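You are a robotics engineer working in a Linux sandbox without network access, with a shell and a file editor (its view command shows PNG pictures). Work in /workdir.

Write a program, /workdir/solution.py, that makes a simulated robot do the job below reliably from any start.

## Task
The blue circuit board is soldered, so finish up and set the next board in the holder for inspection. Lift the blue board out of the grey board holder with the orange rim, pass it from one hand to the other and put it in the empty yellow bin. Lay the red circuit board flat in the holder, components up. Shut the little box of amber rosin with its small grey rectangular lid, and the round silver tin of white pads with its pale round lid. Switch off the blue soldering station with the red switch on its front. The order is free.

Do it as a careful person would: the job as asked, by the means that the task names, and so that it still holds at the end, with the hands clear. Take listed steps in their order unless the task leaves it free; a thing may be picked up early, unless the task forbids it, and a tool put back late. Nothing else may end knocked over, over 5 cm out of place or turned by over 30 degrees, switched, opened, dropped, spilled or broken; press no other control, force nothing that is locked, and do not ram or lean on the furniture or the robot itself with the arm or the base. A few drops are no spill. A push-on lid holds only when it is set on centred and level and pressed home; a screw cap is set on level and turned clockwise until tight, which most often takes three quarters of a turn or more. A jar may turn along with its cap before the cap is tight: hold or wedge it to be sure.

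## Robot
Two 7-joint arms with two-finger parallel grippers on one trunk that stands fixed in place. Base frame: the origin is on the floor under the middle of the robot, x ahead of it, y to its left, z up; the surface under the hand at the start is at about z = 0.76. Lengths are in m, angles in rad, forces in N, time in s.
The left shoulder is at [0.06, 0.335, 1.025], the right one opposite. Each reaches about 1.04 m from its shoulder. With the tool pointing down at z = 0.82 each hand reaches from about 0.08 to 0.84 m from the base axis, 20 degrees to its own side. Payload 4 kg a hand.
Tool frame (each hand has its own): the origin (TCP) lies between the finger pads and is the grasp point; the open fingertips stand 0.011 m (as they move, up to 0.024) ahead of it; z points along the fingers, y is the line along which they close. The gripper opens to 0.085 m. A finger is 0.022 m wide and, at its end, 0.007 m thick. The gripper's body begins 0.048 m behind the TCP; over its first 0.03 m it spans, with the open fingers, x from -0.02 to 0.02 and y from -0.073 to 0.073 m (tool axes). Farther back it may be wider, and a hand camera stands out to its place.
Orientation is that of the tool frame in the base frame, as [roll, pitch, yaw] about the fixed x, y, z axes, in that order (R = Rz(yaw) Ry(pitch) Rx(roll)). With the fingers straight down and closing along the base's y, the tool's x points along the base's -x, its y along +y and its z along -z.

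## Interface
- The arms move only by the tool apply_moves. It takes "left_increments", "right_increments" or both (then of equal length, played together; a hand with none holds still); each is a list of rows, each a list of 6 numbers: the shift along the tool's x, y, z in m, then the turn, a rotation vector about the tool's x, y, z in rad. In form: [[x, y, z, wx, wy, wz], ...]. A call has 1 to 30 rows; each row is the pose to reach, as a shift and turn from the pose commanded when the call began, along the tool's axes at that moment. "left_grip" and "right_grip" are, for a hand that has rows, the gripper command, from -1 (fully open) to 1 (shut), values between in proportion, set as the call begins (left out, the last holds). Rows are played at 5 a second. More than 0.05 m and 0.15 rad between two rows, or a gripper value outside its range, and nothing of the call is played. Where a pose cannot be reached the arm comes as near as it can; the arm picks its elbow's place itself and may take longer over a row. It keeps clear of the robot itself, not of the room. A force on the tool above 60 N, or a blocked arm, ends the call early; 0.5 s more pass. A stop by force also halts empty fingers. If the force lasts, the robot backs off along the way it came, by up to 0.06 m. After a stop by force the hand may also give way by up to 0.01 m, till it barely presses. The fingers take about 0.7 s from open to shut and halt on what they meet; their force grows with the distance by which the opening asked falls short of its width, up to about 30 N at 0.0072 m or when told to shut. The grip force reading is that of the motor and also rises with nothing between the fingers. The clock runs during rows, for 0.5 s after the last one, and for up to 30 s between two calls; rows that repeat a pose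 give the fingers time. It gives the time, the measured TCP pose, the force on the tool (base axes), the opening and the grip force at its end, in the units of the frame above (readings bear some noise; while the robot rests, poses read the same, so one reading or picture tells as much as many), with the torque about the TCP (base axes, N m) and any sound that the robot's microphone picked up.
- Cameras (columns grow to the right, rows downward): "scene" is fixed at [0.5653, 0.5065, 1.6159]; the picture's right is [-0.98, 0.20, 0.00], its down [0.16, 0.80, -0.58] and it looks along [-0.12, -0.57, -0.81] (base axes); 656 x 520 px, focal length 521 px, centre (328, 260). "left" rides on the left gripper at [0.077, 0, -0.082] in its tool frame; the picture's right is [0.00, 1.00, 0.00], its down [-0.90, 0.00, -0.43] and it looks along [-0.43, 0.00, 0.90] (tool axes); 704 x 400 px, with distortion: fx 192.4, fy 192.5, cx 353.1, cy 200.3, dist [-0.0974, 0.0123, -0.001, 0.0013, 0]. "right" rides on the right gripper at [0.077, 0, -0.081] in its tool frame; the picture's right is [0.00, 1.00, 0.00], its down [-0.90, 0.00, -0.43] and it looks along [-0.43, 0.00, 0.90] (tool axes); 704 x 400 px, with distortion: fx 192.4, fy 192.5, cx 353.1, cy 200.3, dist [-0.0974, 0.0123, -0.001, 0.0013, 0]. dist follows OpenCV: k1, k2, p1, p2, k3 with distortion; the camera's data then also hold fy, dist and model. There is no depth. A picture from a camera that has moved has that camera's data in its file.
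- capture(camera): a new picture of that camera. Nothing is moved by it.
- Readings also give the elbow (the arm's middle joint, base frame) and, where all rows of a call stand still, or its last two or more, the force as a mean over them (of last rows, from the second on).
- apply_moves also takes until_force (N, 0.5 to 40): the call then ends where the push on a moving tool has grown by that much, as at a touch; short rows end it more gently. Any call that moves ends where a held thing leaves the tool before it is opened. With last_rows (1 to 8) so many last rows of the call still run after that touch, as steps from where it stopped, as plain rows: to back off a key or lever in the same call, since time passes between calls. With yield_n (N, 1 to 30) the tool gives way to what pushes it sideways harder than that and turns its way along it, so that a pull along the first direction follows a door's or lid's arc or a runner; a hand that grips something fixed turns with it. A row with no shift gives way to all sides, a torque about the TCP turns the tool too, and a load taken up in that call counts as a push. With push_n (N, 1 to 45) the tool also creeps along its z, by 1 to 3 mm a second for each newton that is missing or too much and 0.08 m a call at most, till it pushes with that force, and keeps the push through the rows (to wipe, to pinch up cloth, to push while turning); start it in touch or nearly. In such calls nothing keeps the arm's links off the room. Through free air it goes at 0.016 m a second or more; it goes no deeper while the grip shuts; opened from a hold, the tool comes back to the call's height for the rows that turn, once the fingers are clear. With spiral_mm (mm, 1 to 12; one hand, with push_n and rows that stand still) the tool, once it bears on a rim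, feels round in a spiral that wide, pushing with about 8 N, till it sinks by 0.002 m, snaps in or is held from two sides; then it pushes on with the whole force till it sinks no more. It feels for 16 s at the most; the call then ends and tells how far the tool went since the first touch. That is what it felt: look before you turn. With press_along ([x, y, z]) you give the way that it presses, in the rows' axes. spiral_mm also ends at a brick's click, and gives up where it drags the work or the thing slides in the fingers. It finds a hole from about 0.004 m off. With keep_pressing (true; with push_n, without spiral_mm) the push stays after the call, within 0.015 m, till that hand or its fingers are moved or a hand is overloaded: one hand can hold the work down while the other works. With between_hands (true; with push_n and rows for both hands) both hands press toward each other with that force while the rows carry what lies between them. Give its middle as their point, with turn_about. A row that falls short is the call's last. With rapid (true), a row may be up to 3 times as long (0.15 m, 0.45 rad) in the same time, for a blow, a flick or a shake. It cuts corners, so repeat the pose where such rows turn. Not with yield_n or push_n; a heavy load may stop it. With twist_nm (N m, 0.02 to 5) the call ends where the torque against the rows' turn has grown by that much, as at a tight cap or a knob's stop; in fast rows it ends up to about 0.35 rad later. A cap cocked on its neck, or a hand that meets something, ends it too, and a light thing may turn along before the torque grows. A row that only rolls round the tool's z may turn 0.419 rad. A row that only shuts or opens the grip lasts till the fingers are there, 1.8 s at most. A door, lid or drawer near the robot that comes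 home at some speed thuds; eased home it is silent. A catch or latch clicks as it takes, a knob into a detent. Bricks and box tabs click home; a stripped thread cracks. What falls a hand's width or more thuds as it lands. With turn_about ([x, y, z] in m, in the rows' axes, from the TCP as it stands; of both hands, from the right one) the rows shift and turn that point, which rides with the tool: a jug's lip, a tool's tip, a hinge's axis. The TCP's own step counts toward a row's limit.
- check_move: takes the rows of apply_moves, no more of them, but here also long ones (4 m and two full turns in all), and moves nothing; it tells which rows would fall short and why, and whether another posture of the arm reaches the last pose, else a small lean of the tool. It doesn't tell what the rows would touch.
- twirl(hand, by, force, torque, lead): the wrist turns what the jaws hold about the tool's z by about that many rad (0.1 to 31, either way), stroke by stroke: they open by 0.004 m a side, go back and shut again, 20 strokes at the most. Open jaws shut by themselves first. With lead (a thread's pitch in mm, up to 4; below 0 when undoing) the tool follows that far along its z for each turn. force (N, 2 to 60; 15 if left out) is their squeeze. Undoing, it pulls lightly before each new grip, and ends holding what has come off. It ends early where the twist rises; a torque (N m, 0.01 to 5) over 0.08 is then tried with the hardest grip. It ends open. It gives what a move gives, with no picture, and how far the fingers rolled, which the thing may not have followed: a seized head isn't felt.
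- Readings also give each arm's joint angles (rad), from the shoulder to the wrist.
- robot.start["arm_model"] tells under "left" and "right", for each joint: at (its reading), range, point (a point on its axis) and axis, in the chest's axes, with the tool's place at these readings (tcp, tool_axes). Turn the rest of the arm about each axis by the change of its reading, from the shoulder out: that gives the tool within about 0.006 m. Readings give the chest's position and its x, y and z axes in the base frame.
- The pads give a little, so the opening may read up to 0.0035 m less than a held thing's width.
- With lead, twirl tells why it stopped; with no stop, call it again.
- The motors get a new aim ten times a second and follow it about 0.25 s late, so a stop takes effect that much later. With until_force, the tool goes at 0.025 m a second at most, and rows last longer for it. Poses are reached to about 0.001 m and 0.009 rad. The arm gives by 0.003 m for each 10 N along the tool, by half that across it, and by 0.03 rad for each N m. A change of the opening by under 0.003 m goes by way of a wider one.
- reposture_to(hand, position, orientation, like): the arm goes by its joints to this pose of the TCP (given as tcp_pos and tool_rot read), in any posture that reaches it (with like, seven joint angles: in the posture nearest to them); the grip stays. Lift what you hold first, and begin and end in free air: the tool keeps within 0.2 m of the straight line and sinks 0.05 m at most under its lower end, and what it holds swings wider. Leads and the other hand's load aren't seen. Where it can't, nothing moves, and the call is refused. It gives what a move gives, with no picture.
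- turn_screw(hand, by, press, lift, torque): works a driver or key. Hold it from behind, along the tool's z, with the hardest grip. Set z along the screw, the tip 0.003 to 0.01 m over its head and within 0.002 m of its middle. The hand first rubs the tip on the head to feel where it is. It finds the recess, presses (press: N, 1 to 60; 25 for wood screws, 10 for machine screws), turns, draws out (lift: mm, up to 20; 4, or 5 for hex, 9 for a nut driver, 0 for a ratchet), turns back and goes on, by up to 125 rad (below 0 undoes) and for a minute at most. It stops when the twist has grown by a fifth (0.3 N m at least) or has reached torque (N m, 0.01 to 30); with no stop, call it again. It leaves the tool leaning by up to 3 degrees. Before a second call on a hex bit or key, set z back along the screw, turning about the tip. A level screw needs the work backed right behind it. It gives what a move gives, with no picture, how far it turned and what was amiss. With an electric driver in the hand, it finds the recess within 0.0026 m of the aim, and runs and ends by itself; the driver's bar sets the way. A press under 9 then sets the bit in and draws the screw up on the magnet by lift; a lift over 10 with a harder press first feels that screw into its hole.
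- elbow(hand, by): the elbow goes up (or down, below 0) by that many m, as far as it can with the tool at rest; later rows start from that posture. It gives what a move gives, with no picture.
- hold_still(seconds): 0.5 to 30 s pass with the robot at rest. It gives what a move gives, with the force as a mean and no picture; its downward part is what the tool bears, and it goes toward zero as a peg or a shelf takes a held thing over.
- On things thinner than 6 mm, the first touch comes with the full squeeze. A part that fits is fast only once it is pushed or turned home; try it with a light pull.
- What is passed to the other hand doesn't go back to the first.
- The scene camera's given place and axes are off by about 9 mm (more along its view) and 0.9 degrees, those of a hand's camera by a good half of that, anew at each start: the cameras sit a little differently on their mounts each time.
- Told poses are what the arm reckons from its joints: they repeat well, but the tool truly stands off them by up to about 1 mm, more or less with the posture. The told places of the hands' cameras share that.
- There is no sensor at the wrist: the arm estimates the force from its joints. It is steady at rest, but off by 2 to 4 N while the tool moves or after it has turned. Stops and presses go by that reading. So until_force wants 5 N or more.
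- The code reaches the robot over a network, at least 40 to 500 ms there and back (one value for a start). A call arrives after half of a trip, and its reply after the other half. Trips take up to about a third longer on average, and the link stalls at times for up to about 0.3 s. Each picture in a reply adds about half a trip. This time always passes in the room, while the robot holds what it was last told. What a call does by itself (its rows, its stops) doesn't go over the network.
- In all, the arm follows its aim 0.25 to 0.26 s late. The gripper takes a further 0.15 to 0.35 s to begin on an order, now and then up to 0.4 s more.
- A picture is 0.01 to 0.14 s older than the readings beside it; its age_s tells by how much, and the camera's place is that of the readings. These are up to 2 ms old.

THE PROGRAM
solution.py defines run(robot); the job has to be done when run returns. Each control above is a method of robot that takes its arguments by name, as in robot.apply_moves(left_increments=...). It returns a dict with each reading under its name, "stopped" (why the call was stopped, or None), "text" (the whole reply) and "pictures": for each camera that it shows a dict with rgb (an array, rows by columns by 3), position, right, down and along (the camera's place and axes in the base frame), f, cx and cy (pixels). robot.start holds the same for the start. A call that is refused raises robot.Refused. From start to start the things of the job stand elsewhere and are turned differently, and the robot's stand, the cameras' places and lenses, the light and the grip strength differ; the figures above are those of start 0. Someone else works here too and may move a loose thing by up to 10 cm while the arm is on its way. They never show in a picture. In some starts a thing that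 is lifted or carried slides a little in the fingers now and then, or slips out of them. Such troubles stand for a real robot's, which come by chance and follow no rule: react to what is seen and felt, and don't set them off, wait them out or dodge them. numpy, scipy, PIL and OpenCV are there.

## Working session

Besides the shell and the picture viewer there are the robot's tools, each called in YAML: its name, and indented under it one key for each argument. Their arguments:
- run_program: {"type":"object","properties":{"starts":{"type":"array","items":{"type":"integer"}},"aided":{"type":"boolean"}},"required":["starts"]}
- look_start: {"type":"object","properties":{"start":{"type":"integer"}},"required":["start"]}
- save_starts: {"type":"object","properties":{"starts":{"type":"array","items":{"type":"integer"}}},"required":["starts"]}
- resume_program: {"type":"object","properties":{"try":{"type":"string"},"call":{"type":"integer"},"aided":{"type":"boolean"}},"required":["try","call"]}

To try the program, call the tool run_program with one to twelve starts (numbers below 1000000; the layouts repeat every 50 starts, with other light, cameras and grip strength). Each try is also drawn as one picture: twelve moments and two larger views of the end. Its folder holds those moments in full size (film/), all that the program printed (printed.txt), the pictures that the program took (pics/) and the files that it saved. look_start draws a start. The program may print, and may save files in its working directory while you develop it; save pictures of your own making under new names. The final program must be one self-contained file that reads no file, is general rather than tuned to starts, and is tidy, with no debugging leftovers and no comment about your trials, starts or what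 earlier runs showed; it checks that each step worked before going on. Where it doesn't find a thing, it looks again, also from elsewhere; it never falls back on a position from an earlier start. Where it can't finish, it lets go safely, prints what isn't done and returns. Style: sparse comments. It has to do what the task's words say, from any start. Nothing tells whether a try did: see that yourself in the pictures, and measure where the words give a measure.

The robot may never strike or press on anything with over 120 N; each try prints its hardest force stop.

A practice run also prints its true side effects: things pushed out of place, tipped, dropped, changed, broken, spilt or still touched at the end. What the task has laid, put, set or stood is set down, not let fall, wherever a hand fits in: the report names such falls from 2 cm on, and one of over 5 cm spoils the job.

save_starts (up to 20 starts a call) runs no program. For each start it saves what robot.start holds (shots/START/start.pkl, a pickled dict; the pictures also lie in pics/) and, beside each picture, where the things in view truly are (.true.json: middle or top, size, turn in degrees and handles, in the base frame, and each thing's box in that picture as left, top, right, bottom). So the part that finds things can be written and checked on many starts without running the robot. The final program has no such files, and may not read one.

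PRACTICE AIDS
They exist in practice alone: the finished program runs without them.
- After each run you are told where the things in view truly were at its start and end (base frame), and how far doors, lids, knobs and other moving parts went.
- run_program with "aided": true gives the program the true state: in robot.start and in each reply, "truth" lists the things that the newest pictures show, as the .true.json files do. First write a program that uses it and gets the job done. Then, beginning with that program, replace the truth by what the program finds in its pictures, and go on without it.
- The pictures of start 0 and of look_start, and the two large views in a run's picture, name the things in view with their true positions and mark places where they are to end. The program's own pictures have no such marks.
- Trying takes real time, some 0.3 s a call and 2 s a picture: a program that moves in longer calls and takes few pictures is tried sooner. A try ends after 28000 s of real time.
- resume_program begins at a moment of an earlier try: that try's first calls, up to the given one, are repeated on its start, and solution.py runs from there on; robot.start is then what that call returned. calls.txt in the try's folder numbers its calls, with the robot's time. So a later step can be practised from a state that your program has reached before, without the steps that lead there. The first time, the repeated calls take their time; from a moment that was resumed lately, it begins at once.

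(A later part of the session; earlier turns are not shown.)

```bash
cd /workdir && wc -l src/*.py && cat src/f_fetch.py
```

```text
   84 src/a_geometry.py
  204 src/b_hand.py
  107 src/c_camera.py
  250 src/d_things.py
  281 src/e_bench.py
  275 src/f_fetch.py
  295 src/g_job.py
 1496 total
# ---------------------------------------------------------------- fetching from under the monitor

SHAFT_SLOPES = ((0.0085, 0.15), (0.009, 0.11), (0.0095, 0.225), (0.011, 0.195))  # height at the box, slant


def slanted(x, z, tilt, width):
    """A hand leaning forward along x, the lower corner of its fingertips at (x, 0, z)."""
    return down((x, 0, z), PI, -tilt) @ shift(0.011, 0, -tip(width))


def canted(angle):
    """A roll about the axis of the lying screwdriver."""
    return shift(z=0.008) @ turn(x=-angle) @ shift(z=-0.008)


class Fetcher(Bench):
    """Gets the rosin box out of places where an upright hand cannot work."""

    def __init__(self, robot):
        super().__init__(robot)
        self.rosin_home = self.driver_home = self.ashtray_home = None

    def monitor_corner(self):
        if MONITOR not in self.places:
            raise Setback("the monitor could not be made out")
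        return at_height(self.places[MONITOR] @ shift(-MONITOR.half[0], MONITOR.half[1]), TABLE)

    def skimming(self, hand, frame):
        """The pose at the height that just clears the bench's small things."""
        lowest = at(frame, np.vstack([hand.load_points, (-0.011, 0, tip(0))]))[:, 2].min()
        return shift(z=TABLE + 0.029 - lowest) @ frame

    def glide(self, hand, goal, ignore=()):
        """Bring a leaning hand to the goal low over the bench, backing out and in as far as it takes."""
        if not hand.load and (hand.aim[:3, 2] @ goal[:3, 2] < 0.8 or hand.aim[2, 3] > TABLE + 0.08):
            self.travel(hand, self.skimming(hand, backed(goal, 0.03)))

        def room(frames):
            return self.clearance(frames, hand.width, (hand.load, *ignore), hand.load_points)

        def lane(end, distance):
            for frame in [end] + [self.skimming(hand, backed(end, d)) for d in (min(distance, 0.06), distance)]:
                yaw, roll, pitch = Rotation.from_matrix((frame @ FLIP)[:3, :3]).as_euler("ZXY")
                yield np.r_[at(frame), yaw % (2 * PI), -pitch, roll]

        def course(out, back_in):
            stops = list(lane(hand.aim, out)) + list(lane(goal, back_in))[::-1]
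            return [down(p[:3], *p[3:]) for a, b in zip(stops, stops[1:])
                    for p in np.linspace(a, b, int(max(norm((b - a)[:3]) / 0.012, norm((b - a)[3:]) / 0.06)) + 2)]

        rows = max((course(*lengths) for lengths in itertools.product((0, 0.03, 0.06, 0.12, 0.18), repeat=2)),
                   key=lambda rows: min(room(rows), 0.012) - 5e-5 * len(rows))
        if room(rows) < min(0.001, room([hand.aim, goal]) - 0.002):
            raise Setback("there is no free way over the bench")
        stopped = hand.play(rows)
        if stopped:
            raise Setback(f"the {hand.side} hand was stopped: {stopped}")
        hand.move(goal)

    def peer(self, hand):
        """Seek the box from the front, under the monitor, and then round the monitor's left end."""
        def look_from(x, y):
            self.glide(hand, self.skimming(hand, self.monitor_corner() @ down((x, y, 0), PI, -1.15)))
            return self.look(hand)

        def found():
            middle = at(self.monitor_corner(), (0.03, -0.07, 0))[:2]
            return self.recognise([self.masked(view) for view in views], ROSIN, middle, 0.2) is not None

        if not hand.load:
            hand.grip(0.018)
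        views = [look_from(-0.15, -0.05), look_from(-0.14, 0.04)]
        self.note_monitor(views)
        if not found():
            views += [look_from(0.02, 0.085), look_from(0.07, 0.085)]
            self.glide(hand, backed(hand.aim, 0.15))
            if not found():
                self.places.pop(ROSIN, None)

    def slanted_grip(self, hand, thing, margin):
        """The best leaning grip that has room: tool pose, the thing's pose in the tool, opening and width."""
        if thing is DRIVER and self.driver_home is None:
            far = at(inv(self.monitor_corner()) @ self.places[ROSIN])[0] > 0.085
            ways = [(-tilt, 0, 0, -0.031 if far else -0.018, tilt, 0.017, 0.028) for tilt in (1.15, 1.05, 0.95, 0.85)]
        elif thing is DRIVER:
            ways = [(abs(tilt - 0.8) - 10 * x, yaw, 0, x, tilt, 0.017, 0.03)
                    for yaw in (0, PI) for x in (0.01, -0.01, -0.025, -0.034) for tilt in np.arange(0.35, 1.2, 0.1)]
        else:
            ways = [(tilt + 2 * abs(skew) - 30 * x, quarter * PI / 2, skew, x, tilt, width, width + length * abs(np.sin(skew)) + 0.012)
                    for quarter, (width, length) in enumerate([(0.017, 0.034), (0.034, 0.017)] * 2)
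                    for skew in np.arange(-0.6, 0.61, 0.1) for x in (0, -0.008) for tilt in np.arange(0.35, 1.0, 0.1)
                    if width < length or (abs(skew) < 0.25 and x == 0)]
        for _, yaw, skew, x, tilt, width, opening in sorted(ways):
            grip = turn(z=yaw) @ slanted(x, 0.0012, tilt, width)
            frame = self.places[thing] @ turn(z=skew) @ grip
            if frame[0, 2] > -0.3 and self.clearance([frame, backed(frame, 0.015)], opening, (thing, DRIVER)) > margin \
                    and self.clearance([frame], width, (thing, DRIVER)) > margin and hand.reaches(frame):
                return frame, inv(grip), opening, width
        return None

    def scoop(self, hand, thing):
        """Take the thing with a leaning hand, looking at it from two sides on the way in."""
        def plan():
            way = self.slanted_grip(hand, thing, 0.0035) or self.slanted_grip(hand, thing, 0.002)
            if way is None:
                del self.places[thing]
                raise Setback(f"there is no room to take the {thing.name}")
            return way

        for aside in (0.05, 0.0):
            frame, _, opening, _ = plan()
            stands = [self.skimming(hand, backed(frame, 0.05 + aside) @ shift(y=y)) for y in (aside, -aside)]
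            self.glide(hand, max(stands, key=lambda stand: self.clearance([stand], opening)))
            hand.grip(opening)
            if self.recognise([self.masked(self.look(hand))], thing, at(self.places[thing])[:2], 0.12) is None:
                del self.places[thing]
                raise Setback(f"the {thing.name} is no longer where it was")
        frame, held, opening, width = plan()
        hand.grip(opening)
        if thing is DRIVER and self.driver_home is None:
            self.driver_home, held = self.places[DRIVER], held @ shift(z=0.0015)
            self.grip_flats(hand, frame)
        else:
            self.glide(hand, shift(z=0.005) @ backed(frame, 0.008), (thing,))
            if hand.feel(frame, 9):
                hand.move(shift(z=0.002) @ hand.aim)
        if abs(hand.grip(0) - width) > 0.004:
            hand.grip(opening)
            raise Setback(f"the fingers missed the {thing.name}")
        hand.load, hand.held, hand.held_width = thing, held, hand.width
        hand.move(shift(z=0.008) @ backed(hand.aim, 0.012), 0.004)

    def grip_flats(self, hand, frame):
        """Catch the six-sided handle by two flats, between which it cannot roll, and press it deep into the fingers."""
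        driver = self.places[DRIVER]
        x = at(inv(driver) @ frame, (-0.011, 0, tip(0.017)))[0]
        above, near, on = (driver @ canted(0.45) @ slanted(x, z, 0.9, 0.02) for z in (0.027, 0.0096, 0.0079))
        self.glide(hand, above, (DRIVER,))
        for pose, opening in ((near, 0.02), (on, 0.0125)):
            hand.feel(pose, 7)
            hand.grip(opening)
        hand.move(shift(z=0.004) @ on)
        hand.move(driver @ slanted(x, 0.014, 0.9, 0.016), swing=0.06)
        for z in (0.003, -0.001, -0.002):
            hand.feel(shift(z=z) @ frame, 30)

    def lay_down(self, hand, pose):
        thing, goal = hand.load, pose @ inv(hand.held)
        self.glide(hand, shift(z=0.012) @ goal)
        hand.land(goal, 0.008)
        if not self.check_load(hand):
            raise Setback(f"the {thing.name} has slipped out")
        self.let_go(hand)
        self.places[thing] = pose

    def stroke(self, hand):
        """Tool poses for one sweep of the screwdriver that brings the box forward; it slides square to the shaft."""
        corner, box = self.monitor_corner(), self.places[ROSIN]
        outline, from_tip = at(box, ROSIN.hull), inv(hand.held @ shift(*DRIVER_TIP))

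        def has_room(*frames):
            return self.clearance(frames, hand.width, (DRIVER, ROSIN), hand.load_points) > 0.0005

        def cost(way):
            behind, left, _ = at(inv(corner), at(box) + way)
            cramped = max(0, 0.028 - FOOT.distance(self.places[FOOT], outline + way).min())
            astray = 1.5 * max(0, left + 0.01 + 0.4 * behind) + 0.6 * max(0, -0.09 - left) - 0.3 * left
            return max(behind, -0.035) + 1.5 * cramped + astray

        def options():
            for side, yaw in itertools.product((-1, 1), np.arange(-0.9, 0.7, 0.05)):
                shaft = shift(*at(box)) @ turn(z=yaw_of(corner) + yaw)
                beside = -(side * at(inv(shaft), outline)[:, 1]).min() + 0.006
                for over, (height, slant) in itertools.product((0.028, 0.023, 0.019, 0.015, 0.01), SHAFT_SLOPES):
                    point = shaft @ shift(over, -side * beside, height - over * slant)
                    begin = point @ turn(y=slant) @ from_tip
                    if has_room(begin):
                        *way_in, out = [at_height(point, TABLE + 0.03) @ shift(x, side * y) @ turn(y=0.02) @ from_tip
                                        for x, y in ((-0.025, 0.008), (-0.004, 0.008), (-0.004, 0), (-0.025, 0))]
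                        for length in (0.02, 0.03, 0.045, 0.06):
                            way, slack = side * np.outer((length, beside - 0.01), shaft[:3, 1])
                            yield cost(way) - 1.5 * min(over, 0.024), [
                                *way_in, begin, shift(*way + slack) @ begin, shift(*way) @ begin, shift(*way) @ out]
                        break

        for _, frames in sorted(options(), key=lambda option: option[0]):
            if has_room(*frames) and hand.reaches(*frames):
                return frames
        raise Setback("the screwdriver does not reach the rosin box")

    def rake(self, hand):
        before = self.places[ROSIN]
        hover, *sweep = self.stroke(hand)
        self.glide(hand, hover)
        for frame in sweep:
            hand.move(frame, 0.004, swing=0.03)
        self.peer(hand)
        if ROSIN not in self.places or norm(at(self.places[ROSIN] - before)) < 0.003:
            raise Setback("the rosin box did not follow the screwdriver")

    def borrow_driver(self, hand):
        if not hand.load:
            self.whereabouts(DRIVER)
            self.scoop(self.use(hand), DRIVER)

    def return_driver(self):
        if self.driver_home is not None:
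            self.borrow_driver(self.right)
            by_flats = self.right.held_width < 0.0168
            self.lay_down(self.right, self.driver_home @ shift(z=0.003) @ canted(0.33) if by_flats else self.driver_home)
            self.places[DRIVER], self.driver_home = self.driver_home, None

    def move_ashtray(self, hand, spot):
        """Lift the ashtray a little and set it down on another spot of the monitor's foot."""
        grip = turn(z=yaw_of(self.monitor_corner())) @ slanted(0.003, 0.024, 1.15, 0.075)
        place = at(self.locate(hand, ASHTRAY, PI)[0])
        frame = shift(*place) @ grip
        self.travel(hand, backed(frame, 0.06), 0.085)
        if hand.feel(frame, 9, 0.004) or hand.grip(0.05) < 0.058:
            hand.move(backed(hand.aim, 0.06), 0.005, 0.085)
            raise Setback("the fingers missed the ashtray")
        hand.play([shift(*p) @ shift(z=0.004) @ grip for p in [place, place, *np.linspace(place, spot, 16)]])
        hand.land(shift(*spot) @ grip, 0.0)
        self.places[ASHTRAY] = shift(*spot)
        hand.grip(0.085)
        hand.move(backed(hand.aim, 0.07), 0.008)
        if norm(at(self.locate(hand, ASHTRAY, PI)[0]) - spot) > 0.01:
            raise Setback("the ashtray is not where it was set down")

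    def bare_spot(self, hand):
        """A pose for the box on bare bench, as near its old place as leaves room for an upright hand."""
        points = grid(shift(*self.rosin_home[:2] - (0.15, 0), TABLE), 0.22, 0.004)
        shade = fuse(hand.survey, points, lambda rgb: np.log(rgb.max(-1) + 20))
        busy = ndimage.maximum_filter(np.nan_to_num(ndimage.morphological_gradient(shade, 3), nan=1.0), 15)
        points, busy = points[::3, ::3].reshape(-1, 3), busy[::3, ::3].ravel()
        for point in points[np.argsort(np.maximum(busy, 0.45) + norm(points - self.rosin_home, axis=1))]:
            pose = shift(*point) @ turn(z=yaw_of(hand.aim @ hand.held) - bearing(hand.aim[:, 2]))
            upright = down(point + (0, 0, 0.03), -PI / 2)
            if self.clearance([pose @ inv(hand.held), upright], 0.05, (ROSIN,)) > 0.012 and hand.reaches(shift(0.03) @ upright):
                return pose
        raise Setback("there is no free spot for the rosin box")

    def free_hands(self):
        for hand in self.hands:
            if hand.load is ROSIN:
                self.lay_down(hand, self.bare_spot(hand))
            elif hand.load not in (None, DRIVER):
                self.put_back(hand)
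        self.return_driver()

    def tidy_up(self):
        self.free_hands()
        if self.ashtray_home is not None:
            self.move_ashtray(self.use(self.right), self.ashtray_home)
            self.ashtray_home = None

    def fetch_rosin(self):
        hand = self.use(self.right)
        if self.rosin_home is None:
            self.rosin_home = at(self.places[ROSIN])
        for _ in range(14):
            if self.slanted_grip(hand, ROSIN, 0.006 if hand.load else 0.003):
                break
            corner = self.monitor_corner()
            aside = at(corner, (-0.058, -0.278, 0))
            if not hand.load and at(inv(corner) @ self.places[ROSIN])[1] < -0.1 and norm(at(self.whereabouts(ASHTRAY)) - aside) > 0.015:
                self.ashtray_home = at(self.places[ASHTRAY]) if self.ashtray_home is None else self.ashtray_home
                self.move_ashtray(hand, aside)
            self.borrow_driver(hand)
            self.rake(hand)
        self.return_driver()
        self.scoop(hand, ROSIN)
        self.lay_down(hand, self.bare_spot(hand))
```

```bash
cd /workdir && cat dev/t9.py dev/t26.py mk.sh
```

```text
exec(open('/workdir/dev/off.py').read())
def bench2(s):
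    J=bench(s); J.places[MONITOR]=m=J.o@shift(.804,-.169,.81)@turn(z=-.08)@shift(.012,-.224)
    J.places[FOOT]=at_height(m @ shift(-0.028), TABLE); J.places[ASHTRAY]=J.o@shift(.72,-.361,TABLE)
    J.places[CARTON]=J.o@shift(.699,-.17,TABLE)@turn(z=np.radians(82)); J.places[DRIVER]=J.o@shift(.683,.06,TABLE)@turn(z=np.radians(82))@shift(-.03)
    J.places[NECK]=at_height(m @ shift(0.033), TABLE)
    J.places[RED]=J.places[BLUE]
    return J
def dry(J,h,f):
    M=J.monitor_corner()
    def play(rows,*a,**k): h.aim=rows[-1]
    h.play=play; h.move=lambda g,*a,**k:play([g])
    st=lambda *p:J.skimming(h,M@down((*p,0),PI,-1.15))
    h.aim=shift(z=.008)@backed(J.places[DRIVER]@inv(h.held),.012); J.glide(h,f[0]); h.aim=f[-1]
    for p in ((-0.15, -0.05), (-0.14, 0.04),(0.02, 0.085), (0.07, 0.085),(-.08,.085)): J.glide(h,st(*p)); assert h.reaches(h.aim),p
    J.glide(h,f[0]); J.glide(h,shift(z=.008)@J.places[DRIVER]@inv(h.held))
if __name__=='__main__':
  for s in (5,12,38,30,9,21):
    J=bench2(s); h=J.right; M=J.monitor_corner(); t=time.time()
    def desc(w): return w and 'head %.0f tilt %.2f open %.0f w %.0f'%(np.degrees(bearing(w[0][:,2])),tilt_of(w[0]@FLIP),w[2]*1000,w[3]*1000)
    if at(inv(M)@J.places[ROSIN])[1]<-float(sys.argv[2]): J.places[ASHTRAY]=M@shift(-.058,-.198-float(sys.argv[1]))
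    w=J.slanted_grip(h,ROSIN,.003); d=J.slanted_grip(h,DRIVER,.003)
    print(s,at(inv(M)@J.places[ROSIN]).round(3)[:2],desc(w),'| driver',d is not None,'%.1fs'%(time.time()-t))
    if not w:
        h.load,h.held=DRIVER,d[1]@shift(z=.0015); h.readings['right_width']=.0156
        for k in range(10):
            t=time.time()
            try: f=J.stroke(h)
            except Setback as e: print('   ',e); break
            dry(J,h,f); f=f[2:]
            tp=at(f[1]@h.held,DRIVER_TIP); ax=(f[0]@h.held)[:3,0]; over=(tp-at(J.places[ROSIN]))@ax
            J.places[ROSIN]=shift(*at(f[3]-f[1])+at(J.places[ROSIN]))@turn(z=bearing(ax)); w=J.slanted_grip(h,ROSIN,.006)
            print('    yaw %.0f over %.0f slant %.2f ->'%(np.degrees(bearing(ax)+.08),over*1000,-(f[1]@h.held)[2,0]),at(inv(M)@J.places[ROSIN]).round(3)[:2],'tip',at(inv(M)@f[2]@h.held,DRIVER_TIP).round(3)[:2],desc(w),'%.1fs'%(time.time()-t))
            if w: break
__name__='x'
exec(open('/workdir/dev/t9.py').read())
J=bench2(int(sys.argv[1])); h=J.right; M=J.monitor_corner(); J.places[ASHTRAY]=M@shift(-.058,-.278)
d=J.slanted_grip(h,DRIVER,.003); h.load,h.held=DRIVER,d[1]@shift(z=.0015); h.readings['right_width']=.0156
if sys.argv[2:]: J.places[ROSIN]=M@shift(float(sys.argv[2]),float(sys.argv[3]))
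c0=J.clearance; n=[0]
def cl(frames,*a):
    r=c0(frames,*a)
    if len(frames)>3 and n[0]<8:
        n[0]+=1; o=[]
        for k,f in enumerate(frames):
          for nm,P in(('h',hand_points(.0156)),('d',h.load_points)):
            for t,p in J.places.items():
                c=t.distance(p,at(f,P)).min()
                if t not in(DRIVER,ROSIN) and c<.0005: o.append('%d%s-%s %.1f'%(k,nm,t.name[-4:],c*1000))
        print('%.2f'%(yaw_of(frames[0]@h.held)+.08),o,h.reaches(*frames))
    return r
J.clearance=cl; J.stroke(h)
cd /workdir; if [ "$1" = final ]; then cat src/[a-z]_*.py > solution.py; else cat src/[a-z]_*.py dev/log.py dev/wrap.py $1 > solution.py; fi; python3 -c "import solution"
```

```bash
cd /workdir && cat src/a_geometry.py src/b_hand.py src/c_camera.py
```

```text
"""Finish up at the soldering bench: swap the boards, shut both containers, switch the station off.

Poses are 4x4 frames in the base frame. A thing's frame lies in the middle of its underside.
"""
import functools
import itertools

import cv2
import numpy as np
from scipy import ndimage
from scipy.optimize import least_squares
from scipy.spatial.transform import Rotation

TABLE = 0.76
PI = np.pi
FLIP = np.diag([-1.0, 1.0, -1.0, 1.0])
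norm, inv = np.linalg.norm, np.linalg.inv


class Setback(Exception):
    """A step did not go as planned; it may be tried again after a new look."""


# ---------------------------------------------------------------- geometry

def shift(x=0.0, y=0.0, z=0.0):
    frame = np.eye(4)
    frame[:3, 3] = x, y, z
    return frame


def turn(x=0.0, y=0.0, z=0.0):
    frame = np.eye(4)
    frame[:3, :3] = cv2.Rodrigues(np.array([x, y, z], float))[0]
    return frame


def nudge(six):
    return shift(*six[:3]) @ turn(*six[3:])


def six_of(frame):
    return np.r_[frame[:3, 3], Rotation.from_matrix(frame[:3, :3]).as_rotvec()]


def at(frame, points=(0.0, 0.0, 0.0)):
    return np.asarray(points) @ frame[:3, :3].T + frame[:3, 3]


def wrap(angle):
    return (angle + PI) % (2 * PI) - PI


def bearing(vector):
    return np.arctan2(vector[1], vector[0])


def yaw_of(frame):
    return bearing(frame[:, 0])


def tilt_of(frame):
    return np.arccos(np.clip(frame[2, 2], -1, 1))


def down(position, yaw, tilt=0.0, roll=0.0):
    """Fingers down, the camera behind them as seen along yaw; tilt > 0 lowers the camera."""
    return shift(*position) @ turn(z=yaw) @ turn(x=roll) @ turn(y=-tilt) @ FLIP


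def at_height(frame, z):
    return shift(z=z - frame[2, 3]) @ frame


def backed(frame, distance):
    """A leaning tool's pose, drawn back level."""
    return shift(*at(turn(z=bearing(frame[:, 2])), (-distance, 0, 0))) @ frame


def tip(width):
    """How far the fingertips stand ahead of the TCP at this opening."""
    return 0.0111 + 0.955 * (np.sqrt(0.0571 ** 2 - (width / 2 - 0.0049) ** 2) - 0.043)


# ---------------------------------------------------------------- arms

def finger_points(width, side):
    """Cross-sections of one finger in the tool frame, from its tip to its knuckle."""
    knuckle = 0.063 - 0.38 * width
    levels = [(0.011, 0.007, tip(width)), (0.011, 0.013, tip(width) - 0.02), (0.0135, 0.027, tip(width) - 0.045),
              (0.02, knuckle, -0.05), (0.02, knuckle, -0.07)]
    return np.array([[(x, side * (width / 2 + y), z) for x in (-half, half) for y in (0, thick)]
                     for half, thick, z in levels])


@functools.lru_cache(64)
def hand_points(width):
    """Points on the whole hand in the tool frame: fingers, wrist, camera and its mount."""
    fingers = [np.linspace(a, b, 4).reshape(-1, 3) for side in (-1, 1)
               for levels in [finger_points(width, side)] for a, b in zip(levels, levels[1:])]
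    wrist = [(0.046 * np.cos(a), 0.046 * np.sin(a), -z) for a in np.arange(12) * PI / 6 for z in np.arange(0.08, 0.36, 0.025)]
    blocks = [(x, side * y, -z) for side in (-1, 0, 1) for x, y, z in
              [(-0.055, 0.016, 0.075), (-0.055, 0.016, 0.115), (0.062, 0.015, 0.086), (0.089, 0.015, 0.074),
               (0.097, 0.015, 0.088), (0.105, 0.015, 0.104), (0.085, 0.046, 0.135), (0.085, 0.046, 0.165)]]
    return np.vstack([*fingers, wrist, blocks])


class Chain:
    """Kinematics of one arm."""

    def __init__(self, model, chest):
        self.home = np.array(model["at"])
        self.low = np.array(model["range"])[:, 0] + 0.15
        self.high = np.array(model["range"])[:, 1] - (0.15, 0.15, 0.15, 0.05, 0.15, 0.15, 0.15)
        self.points = at(chest, model["point"])
        self.axes = np.array(model["axis"]) @ chest[:3, :3].T
        self.tool = chest @ shift(*model["tcp"])
        self.tool[:3, :3] = Rotation.from_matrix(chest[:3, :3] @ np.array(model["tool_axes"]).T).as_matrix()
        self.shoulder = self.points[1]

    def forward(self, angles):
        moved, points, axes = np.eye(4), [], []
        for point, axis, angle in zip(self.points, self.axes, angles - self.home):
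            points.append(at(moved, point))
            axes.append(moved[:3, :3] @ axis)
            moved = moved @ turn(*axis * angle)
            moved[:3, 3] += points[-1] - at(moved, point)
        return moved @ self.tool, np.array(points), np.array(axes)

    def heading(self, frame):
        return bearing(at(frame, (0, 0, -0.31)) - self.shoulder)

    def split(self, frame):
        """A tool pose as position, lean and yaw, the yaw unwound as the last joint's range asks."""
        x, y, z, w = Rotation.from_matrix((frame @ FLIP)[:3, :3]).as_quat()
        heading = self.heading(frame)
        yaw = heading + (2 * np.arctan2(z, w) - heading) % (2 * PI)
        return np.r_[at(frame), six_of(frame @ FLIP @ turn(z=-yaw))[3:5], yaw]

    def solve(self, frame):
        """Joint angles with the elbow up and the forearm untwisted, or None if the pose is out of easy reach."""
        heading, side = self.heading(frame), self.axes[0, 2]
        roll = (self.split(frame)[5] - heading - PI) * self.axes[6, 2]
        angles = np.array([heading * side, 0.7, 0.0, 1.2, 0.0, 1.0, roll])
        for _ in range(40):
            tool, points, axes = self.forward(angles)
            miss = np.r_[at(frame) - at(tool), 0.3 * six_of(frame @ inv(tool))[3:]]
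            if norm(miss) < 2e-4:
                return angles
            jacobian = np.vstack([np.cross(axes, at(tool) - points).T, 0.3 * axes.T])
            jacobian[:, 4] = 0
            step = jacobian.T @ np.linalg.solve(jacobian @ jacobian.T + 1e-4 * np.eye(6), miss)
            angles = np.clip(angles + step / max(1, abs(step).max() / 0.4), self.low, self.high)
        return None

    def unwinding(self, angles, goal):
        """Postures that lead to the goal's usual one while the tool only swivels about the goal's place."""
        for posture in np.linspace(angles, self.solve(goal), 7)[1:]:
            for _ in range(8):
                tool, points, axes = self.forward(posture)
                step = np.linalg.pinv(np.cross(axes, at(tool) - points).T) @ at(goal - tool)
                posture = np.clip(posture + step, self.low, self.high)
            yield posture


class Hand:
    def __init__(self, robot, side, readings):
        self.robot, self.side, self.readings = robot, side, readings
        chest = shift(*readings["chest position"])
        chest[:3, :3] = np.array(readings["chest axes"]).T
        self.chain = Chain(readings["arm_model"][side], chest)
        self.aim = self.pose
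        self.mount = np.zeros(6)
        self.heard = []
        self.survey = []
        self.load = self.held = self.held_width = None

    @property
    def pose(self):
        frame = shift(*self.readings[self.side + "_tcp_pos"])
        frame[:3, :3] = Rotation.from_euler("xyz", self.readings[self.side + "_tool_rot"]).as_matrix()
        return frame

    @property
    def width(self):
        return self.readings[self.side + "_width"]

    @property
    def angles(self):
        return np.array(self.readings[self.side + "_joint angles"])

    @property
    def load_points(self):
        return at(self.held, self.load.hull) if self.load else np.zeros((0, 3))

    def call(self, control, **arguments):
        try:
            reply = getattr(self.robot, control)(**arguments)
        except self.robot.Refused as refusal:
            raise Setback(f"{control} was refused: {refusal}") from refusal
        self.readings.update(reply)
        self.heard += [line for line in reply["text"].splitlines() if line.startswith("heard")]
        return reply

    def play(self, frames, opening=None, **options):
        """Run through the poses, one a row. Returns why the robot stopped early, or None."""
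        if opening is not None:
            options[self.side + "_grip"] = float(np.clip(1 - 2 * opening / 0.085, -1, 1))
        for first in range(0, len(frames), 30):
            part = frames[first:first + 30]
            options[self.side + "_increments"] = [six_of(inv(self.aim) @ frame).tolist() for frame in part]
            stopped = self.call("apply_moves", **options)["stopped"]
            self.aim = part[-1] if not stopped and self.is_at(part[-1], 0.002) else self.pose
            if stopped or self.aim is not part[-1]:
                return stopped
        return None

    def is_at(self, frame, within):
        miss = six_of(inv(frame) @ self.pose)
        return norm(miss[:3]) < within and norm(miss[3:]) < 12 * within

    def line(self, goal, step, swing=0.13, begin=None):
        begin, end = self.chain.split(self.aim if begin is None else begin), self.chain.split(goal)
        wound = self.chain.heading(self.aim) + PI + self.angles[6] * self.chain.axes[6, 2]
        begin[5] = wound + wrap(begin[5] - wound)
        rows = int(max(norm((end - begin)[:3]) / step, norm((end - begin)[3:]) / swing)) + 1
        return [shift(*p[:3]) @ turn(*p[3:5]) @ turn(z=p[5]) @ FLIP for p in np.linspace(begin, end, rows + 1)[1:]]

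    def move(self, goal, step=0.03, opening=None, swing=0.13):
        stopped = self.play(self.line(goal, step, swing) + [goal], opening)
        if not stopped and not self.is_at(goal, 0.002):
            stopped = self.play(self.line(goal, step) + [goal])
        if stopped or not self.is_at(goal, 0.004):
            raise Setback(f"the {self.side} hand did not arrive ({stopped or 'out of reach'})")

    def settle(self, goal):
        """Move there, then cancel what the joints' friction leaves over by coming down anew."""
        self.move(goal, 0.015)
        for _ in range(2):
            miss = (at(goal, (0, 0, 0.02)) - at(self.pose, (0, 0, 0.02)))[:2]
            if norm(miss) > 0.0005:
                self.play([shift(*miss, z) @ self.aim for z in (0.008, 0.008, 0.004, 0, 0)])

    def feel(self, goal, force=5, step=0.002):
        """Move slowly toward the goal; true if something was touched on the way."""
        return self.play(self.line(goal, step, 0.03), until_force=force) is not None

    def land(self, goal, beyond):
        """Feel down till the load bears. The force reading jumps as the arm sets off, so an early touch is tried again."""
        for force in (5, 8):
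            if not self.feel(shift(z=-beyond) @ goal, force, 0.0013) or self.pose[2, 3] < goal[2, 3] + 0.002:
                break

    def grip(self, opening):
        self.play([self.aim] * 3, opening)
        return self.width

    def press(self, force):
        self.play([self.aim] * 8, push_n=force)

    def take_posture(self, goal, angles):
        try:
            stopped = self.call("reposture_to", hand=self.side, position=at(goal).tolist(), like=angles.tolist(),
                                orientation=Rotation.from_matrix(goal[:3, :3]).as_euler("xyz").tolist())["stopped"]
        except Setback:
            return False
        self.aim = self.pose if stopped else goal
        if stopped:
            raise Setback(f"the {self.side} hand was stopped: {stopped}")
        return True

    def reposture(self, goal, stray):
        """Go by the joints to the usual posture, unless the tool would stray too far from the line."""
        angles = self.chain.solve(goal)
        if angles is None or norm(at(self.chain.forward((angles + self.angles) / 2)[0] - (goal + self.pose) / 2)) > stray:
            return False
        return self.take_posture(goal, angles)

    def swing(self, goal):
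        """A long move through free air, in stretches that keep the posture from drifting."""
        for frame in self.line(goal, 0.13, 0.45):
            if not self.reposture(frame, 0.02):
                self.move(frame)

    def reaches(self, *frames):
        return all(self.chain.solve(frame) is not None for frame in frames)


# ---------------------------------------------------------------- cameras

class View:
    """One picture of a hand's camera."""

    def __init__(self, hand, picture):
        self.hand, self.tool, self.width = hand, hand.pose, hand.width
        self.told = shift(*picture["position"])
        self.told[:3, :3] = Rotation.from_matrix(np.array([picture[k] for k in ("right", "down", "along")]).T).as_matrix()
        self.lens = np.array([[picture["f"], 0, picture["cx"]], [0, picture["fy"], picture["cy"]], [0, 0, 1]])
        self.distortion = np.array(picture["dist"], float)
        rgb = np.asarray(picture["rgb"], np.float32)
        cast = np.median((rgb / (rgb.mean(2, keepdims=True) + 1e-3))[:240:4, ::4], (0, 1))
        self.rgb = rgb / np.clip(cast, 0.8, 1.2)
        self.take_mount()

    def take_mount(self):
        self.frame = self.told @ nudge(self.hand.mount)
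        self.open = np.zeros(self.rgb.shape[:2], np.float32)
        self.open[3:int(self.project(at(self.tool, (0.02, 0, -0.048)))[1]), 3:-3] = 1
        for side in (-1, 1):
            levels = finger_points(self.width, side)
            for pair in zip(levels, levels[1:]):
                self.hide(at(self.tool, np.vstack(pair)))

    def hide(self, points):
        hull = cv2.convexHull(np.round(self.project(points)).astype(np.int32))
        cv2.fillConvexPoly(self.open, hull, 0)
        cv2.polylines(self.open, [hull], True, 0, 5)

    def project(self, points):
        x, y, z = np.moveaxis(at(inv(self.frame), points), -1, 0)
        z = np.maximum(z, np.hypot(x, y) / 3.2 + 1e-9)
        x, y = x / z, y / z
        k1, k2, p1, p2, k3 = self.distortion
        r = x * x + y * y
        gain = 1 + r * (k1 + r * (k2 + r * k3))
        bent = np.stack([x * gain + 2 * p1 * x * y + p2 * (r + 2 * x * x),
                         y * gain + 2 * p2 * x * y + p1 * (r + 2 * y * y)], -1)
        return bent * np.diag(self.lens)[:2] + self.lens[:2, 2]

    def detail(self, points):
        sight = points - at(self.frame)
        return (abs(sight[..., 2]) + 0.01) / norm(sight, axis=-1) ** 3

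    def rays(self, pixels):
        """Unit rays in the camera's frame."""
        flat = cv2.undistortPointsIter(np.array(pixels, float).reshape(-1, 1, 2), self.lens, self.distortion,
                                       None, None, (3, 60, 1e-9)).reshape(-1, 2)
        rays = np.c_[flat, np.ones(len(flat))]
        return rays / norm(rays, axis=1, keepdims=True)


def sample(image, pixels):
    return cv2.remap(image, pixels.astype(np.float32), None, cv2.INTER_LINEAR)


def grid(plane, half, cell):
    x, y = (np.arange(-round(h / cell), round(h / cell) + 1) * cell for h in np.broadcast_to(half, 2))
    return at(plane, np.stack(np.broadcast_arrays(x[:, None], y, 0.0), -1))


def fuse(views, points, feature):
    """A feature of the colours at these points, as a mean in which near and square-on views count most."""
    total = weights = 0
    for view in views:
        pixels = view.project(points)
        weight = sample(view.open, pixels) * view.detail(points) ** 1.5
        total, weights = total + feature(sample(view.rgb, pixels)) * weight, weights + weight
    return (total / np.where(weights > 0, weights, np.nan)).astype(np.float32)


def calibrate(views):
    """How the camera truly sits on its mount, from bench features seen in several views."""
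    sift, features, pairs = cv2.SIFT_create(contrastThreshold=0.02), [], []
    for view in views:
        eye = view.frame
        cell = (eye[2, 3] - TABLE) / 250
        points = grid(shift(*at(eye, (0, 0, 200 * cell))[:2], TABLE + 0.005), 350 * cell, cell)
        pixels = view.project(points)
        top = np.clip(sample(view.rgb.mean(2), pixels), 0, 255).astype(np.uint8)
        keys, codes = sift.detectAndCompute(top, sample(cv2.erode(view.open, np.ones((25, 25))), pixels).astype(np.uint8))
        if len(keys) > 10:
            places = points[0, 0] + np.array([(key.pt[1] - 0.25, key.pt[0] - 0.25, 0) for key in keys]) * cell
            features.append((view.told, places, view.rays(view.project(places)), codes))
    for index, (eye, places, rays, codes) in enumerate(features):
        for eye2, places2, rays2, codes2 in features[:index]:
            same = np.array([(a.queryIdx, a.trainIdx) for a, b in cv2.BFMatcher().knnMatch(codes, codes2, k=2)
                             if a.distance < 0.7 * b.distance and norm(places[a.queryIdx] - places2[a.trainIdx]) < 0.03])
            if len(same) > 5 and norm(at(eye) - at(eye2)) > 0.03:
                pairs.append((eye, rays[same[:, 0]], eye2, rays2[same[:, 1]]))

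    def misses(mount):
        out = [mount[:3] * 60, mount[3:] * 30]
        for eye, rays, eye2, rays2 in pairs:
            eye, eye2 = eye @ nudge(mount), eye2 @ nudge(mount)
            a, b, base = rays @ eye[:3, :3].T, rays2 @ eye2[:3, :3].T, at(eye2) - at(eye)
            out.append(200 * np.cross(a, b) @ base / np.hypot(norm(np.cross(base, a), axis=1), norm(np.cross(base, b), axis=1)))
        return np.concatenate(out)

    rough = least_squares(misses, np.zeros(6), loss="soft_l1", x_scale=0.01)
    fine = least_squares(misses, rough.x, loss="cauchy", f_scale=0.3, x_scale=0.01)
    if (abs(fine.fun) < 0.6).sum() < 100:
        raise Setback("the camera's mount could not be measured")
    return fine.x
```

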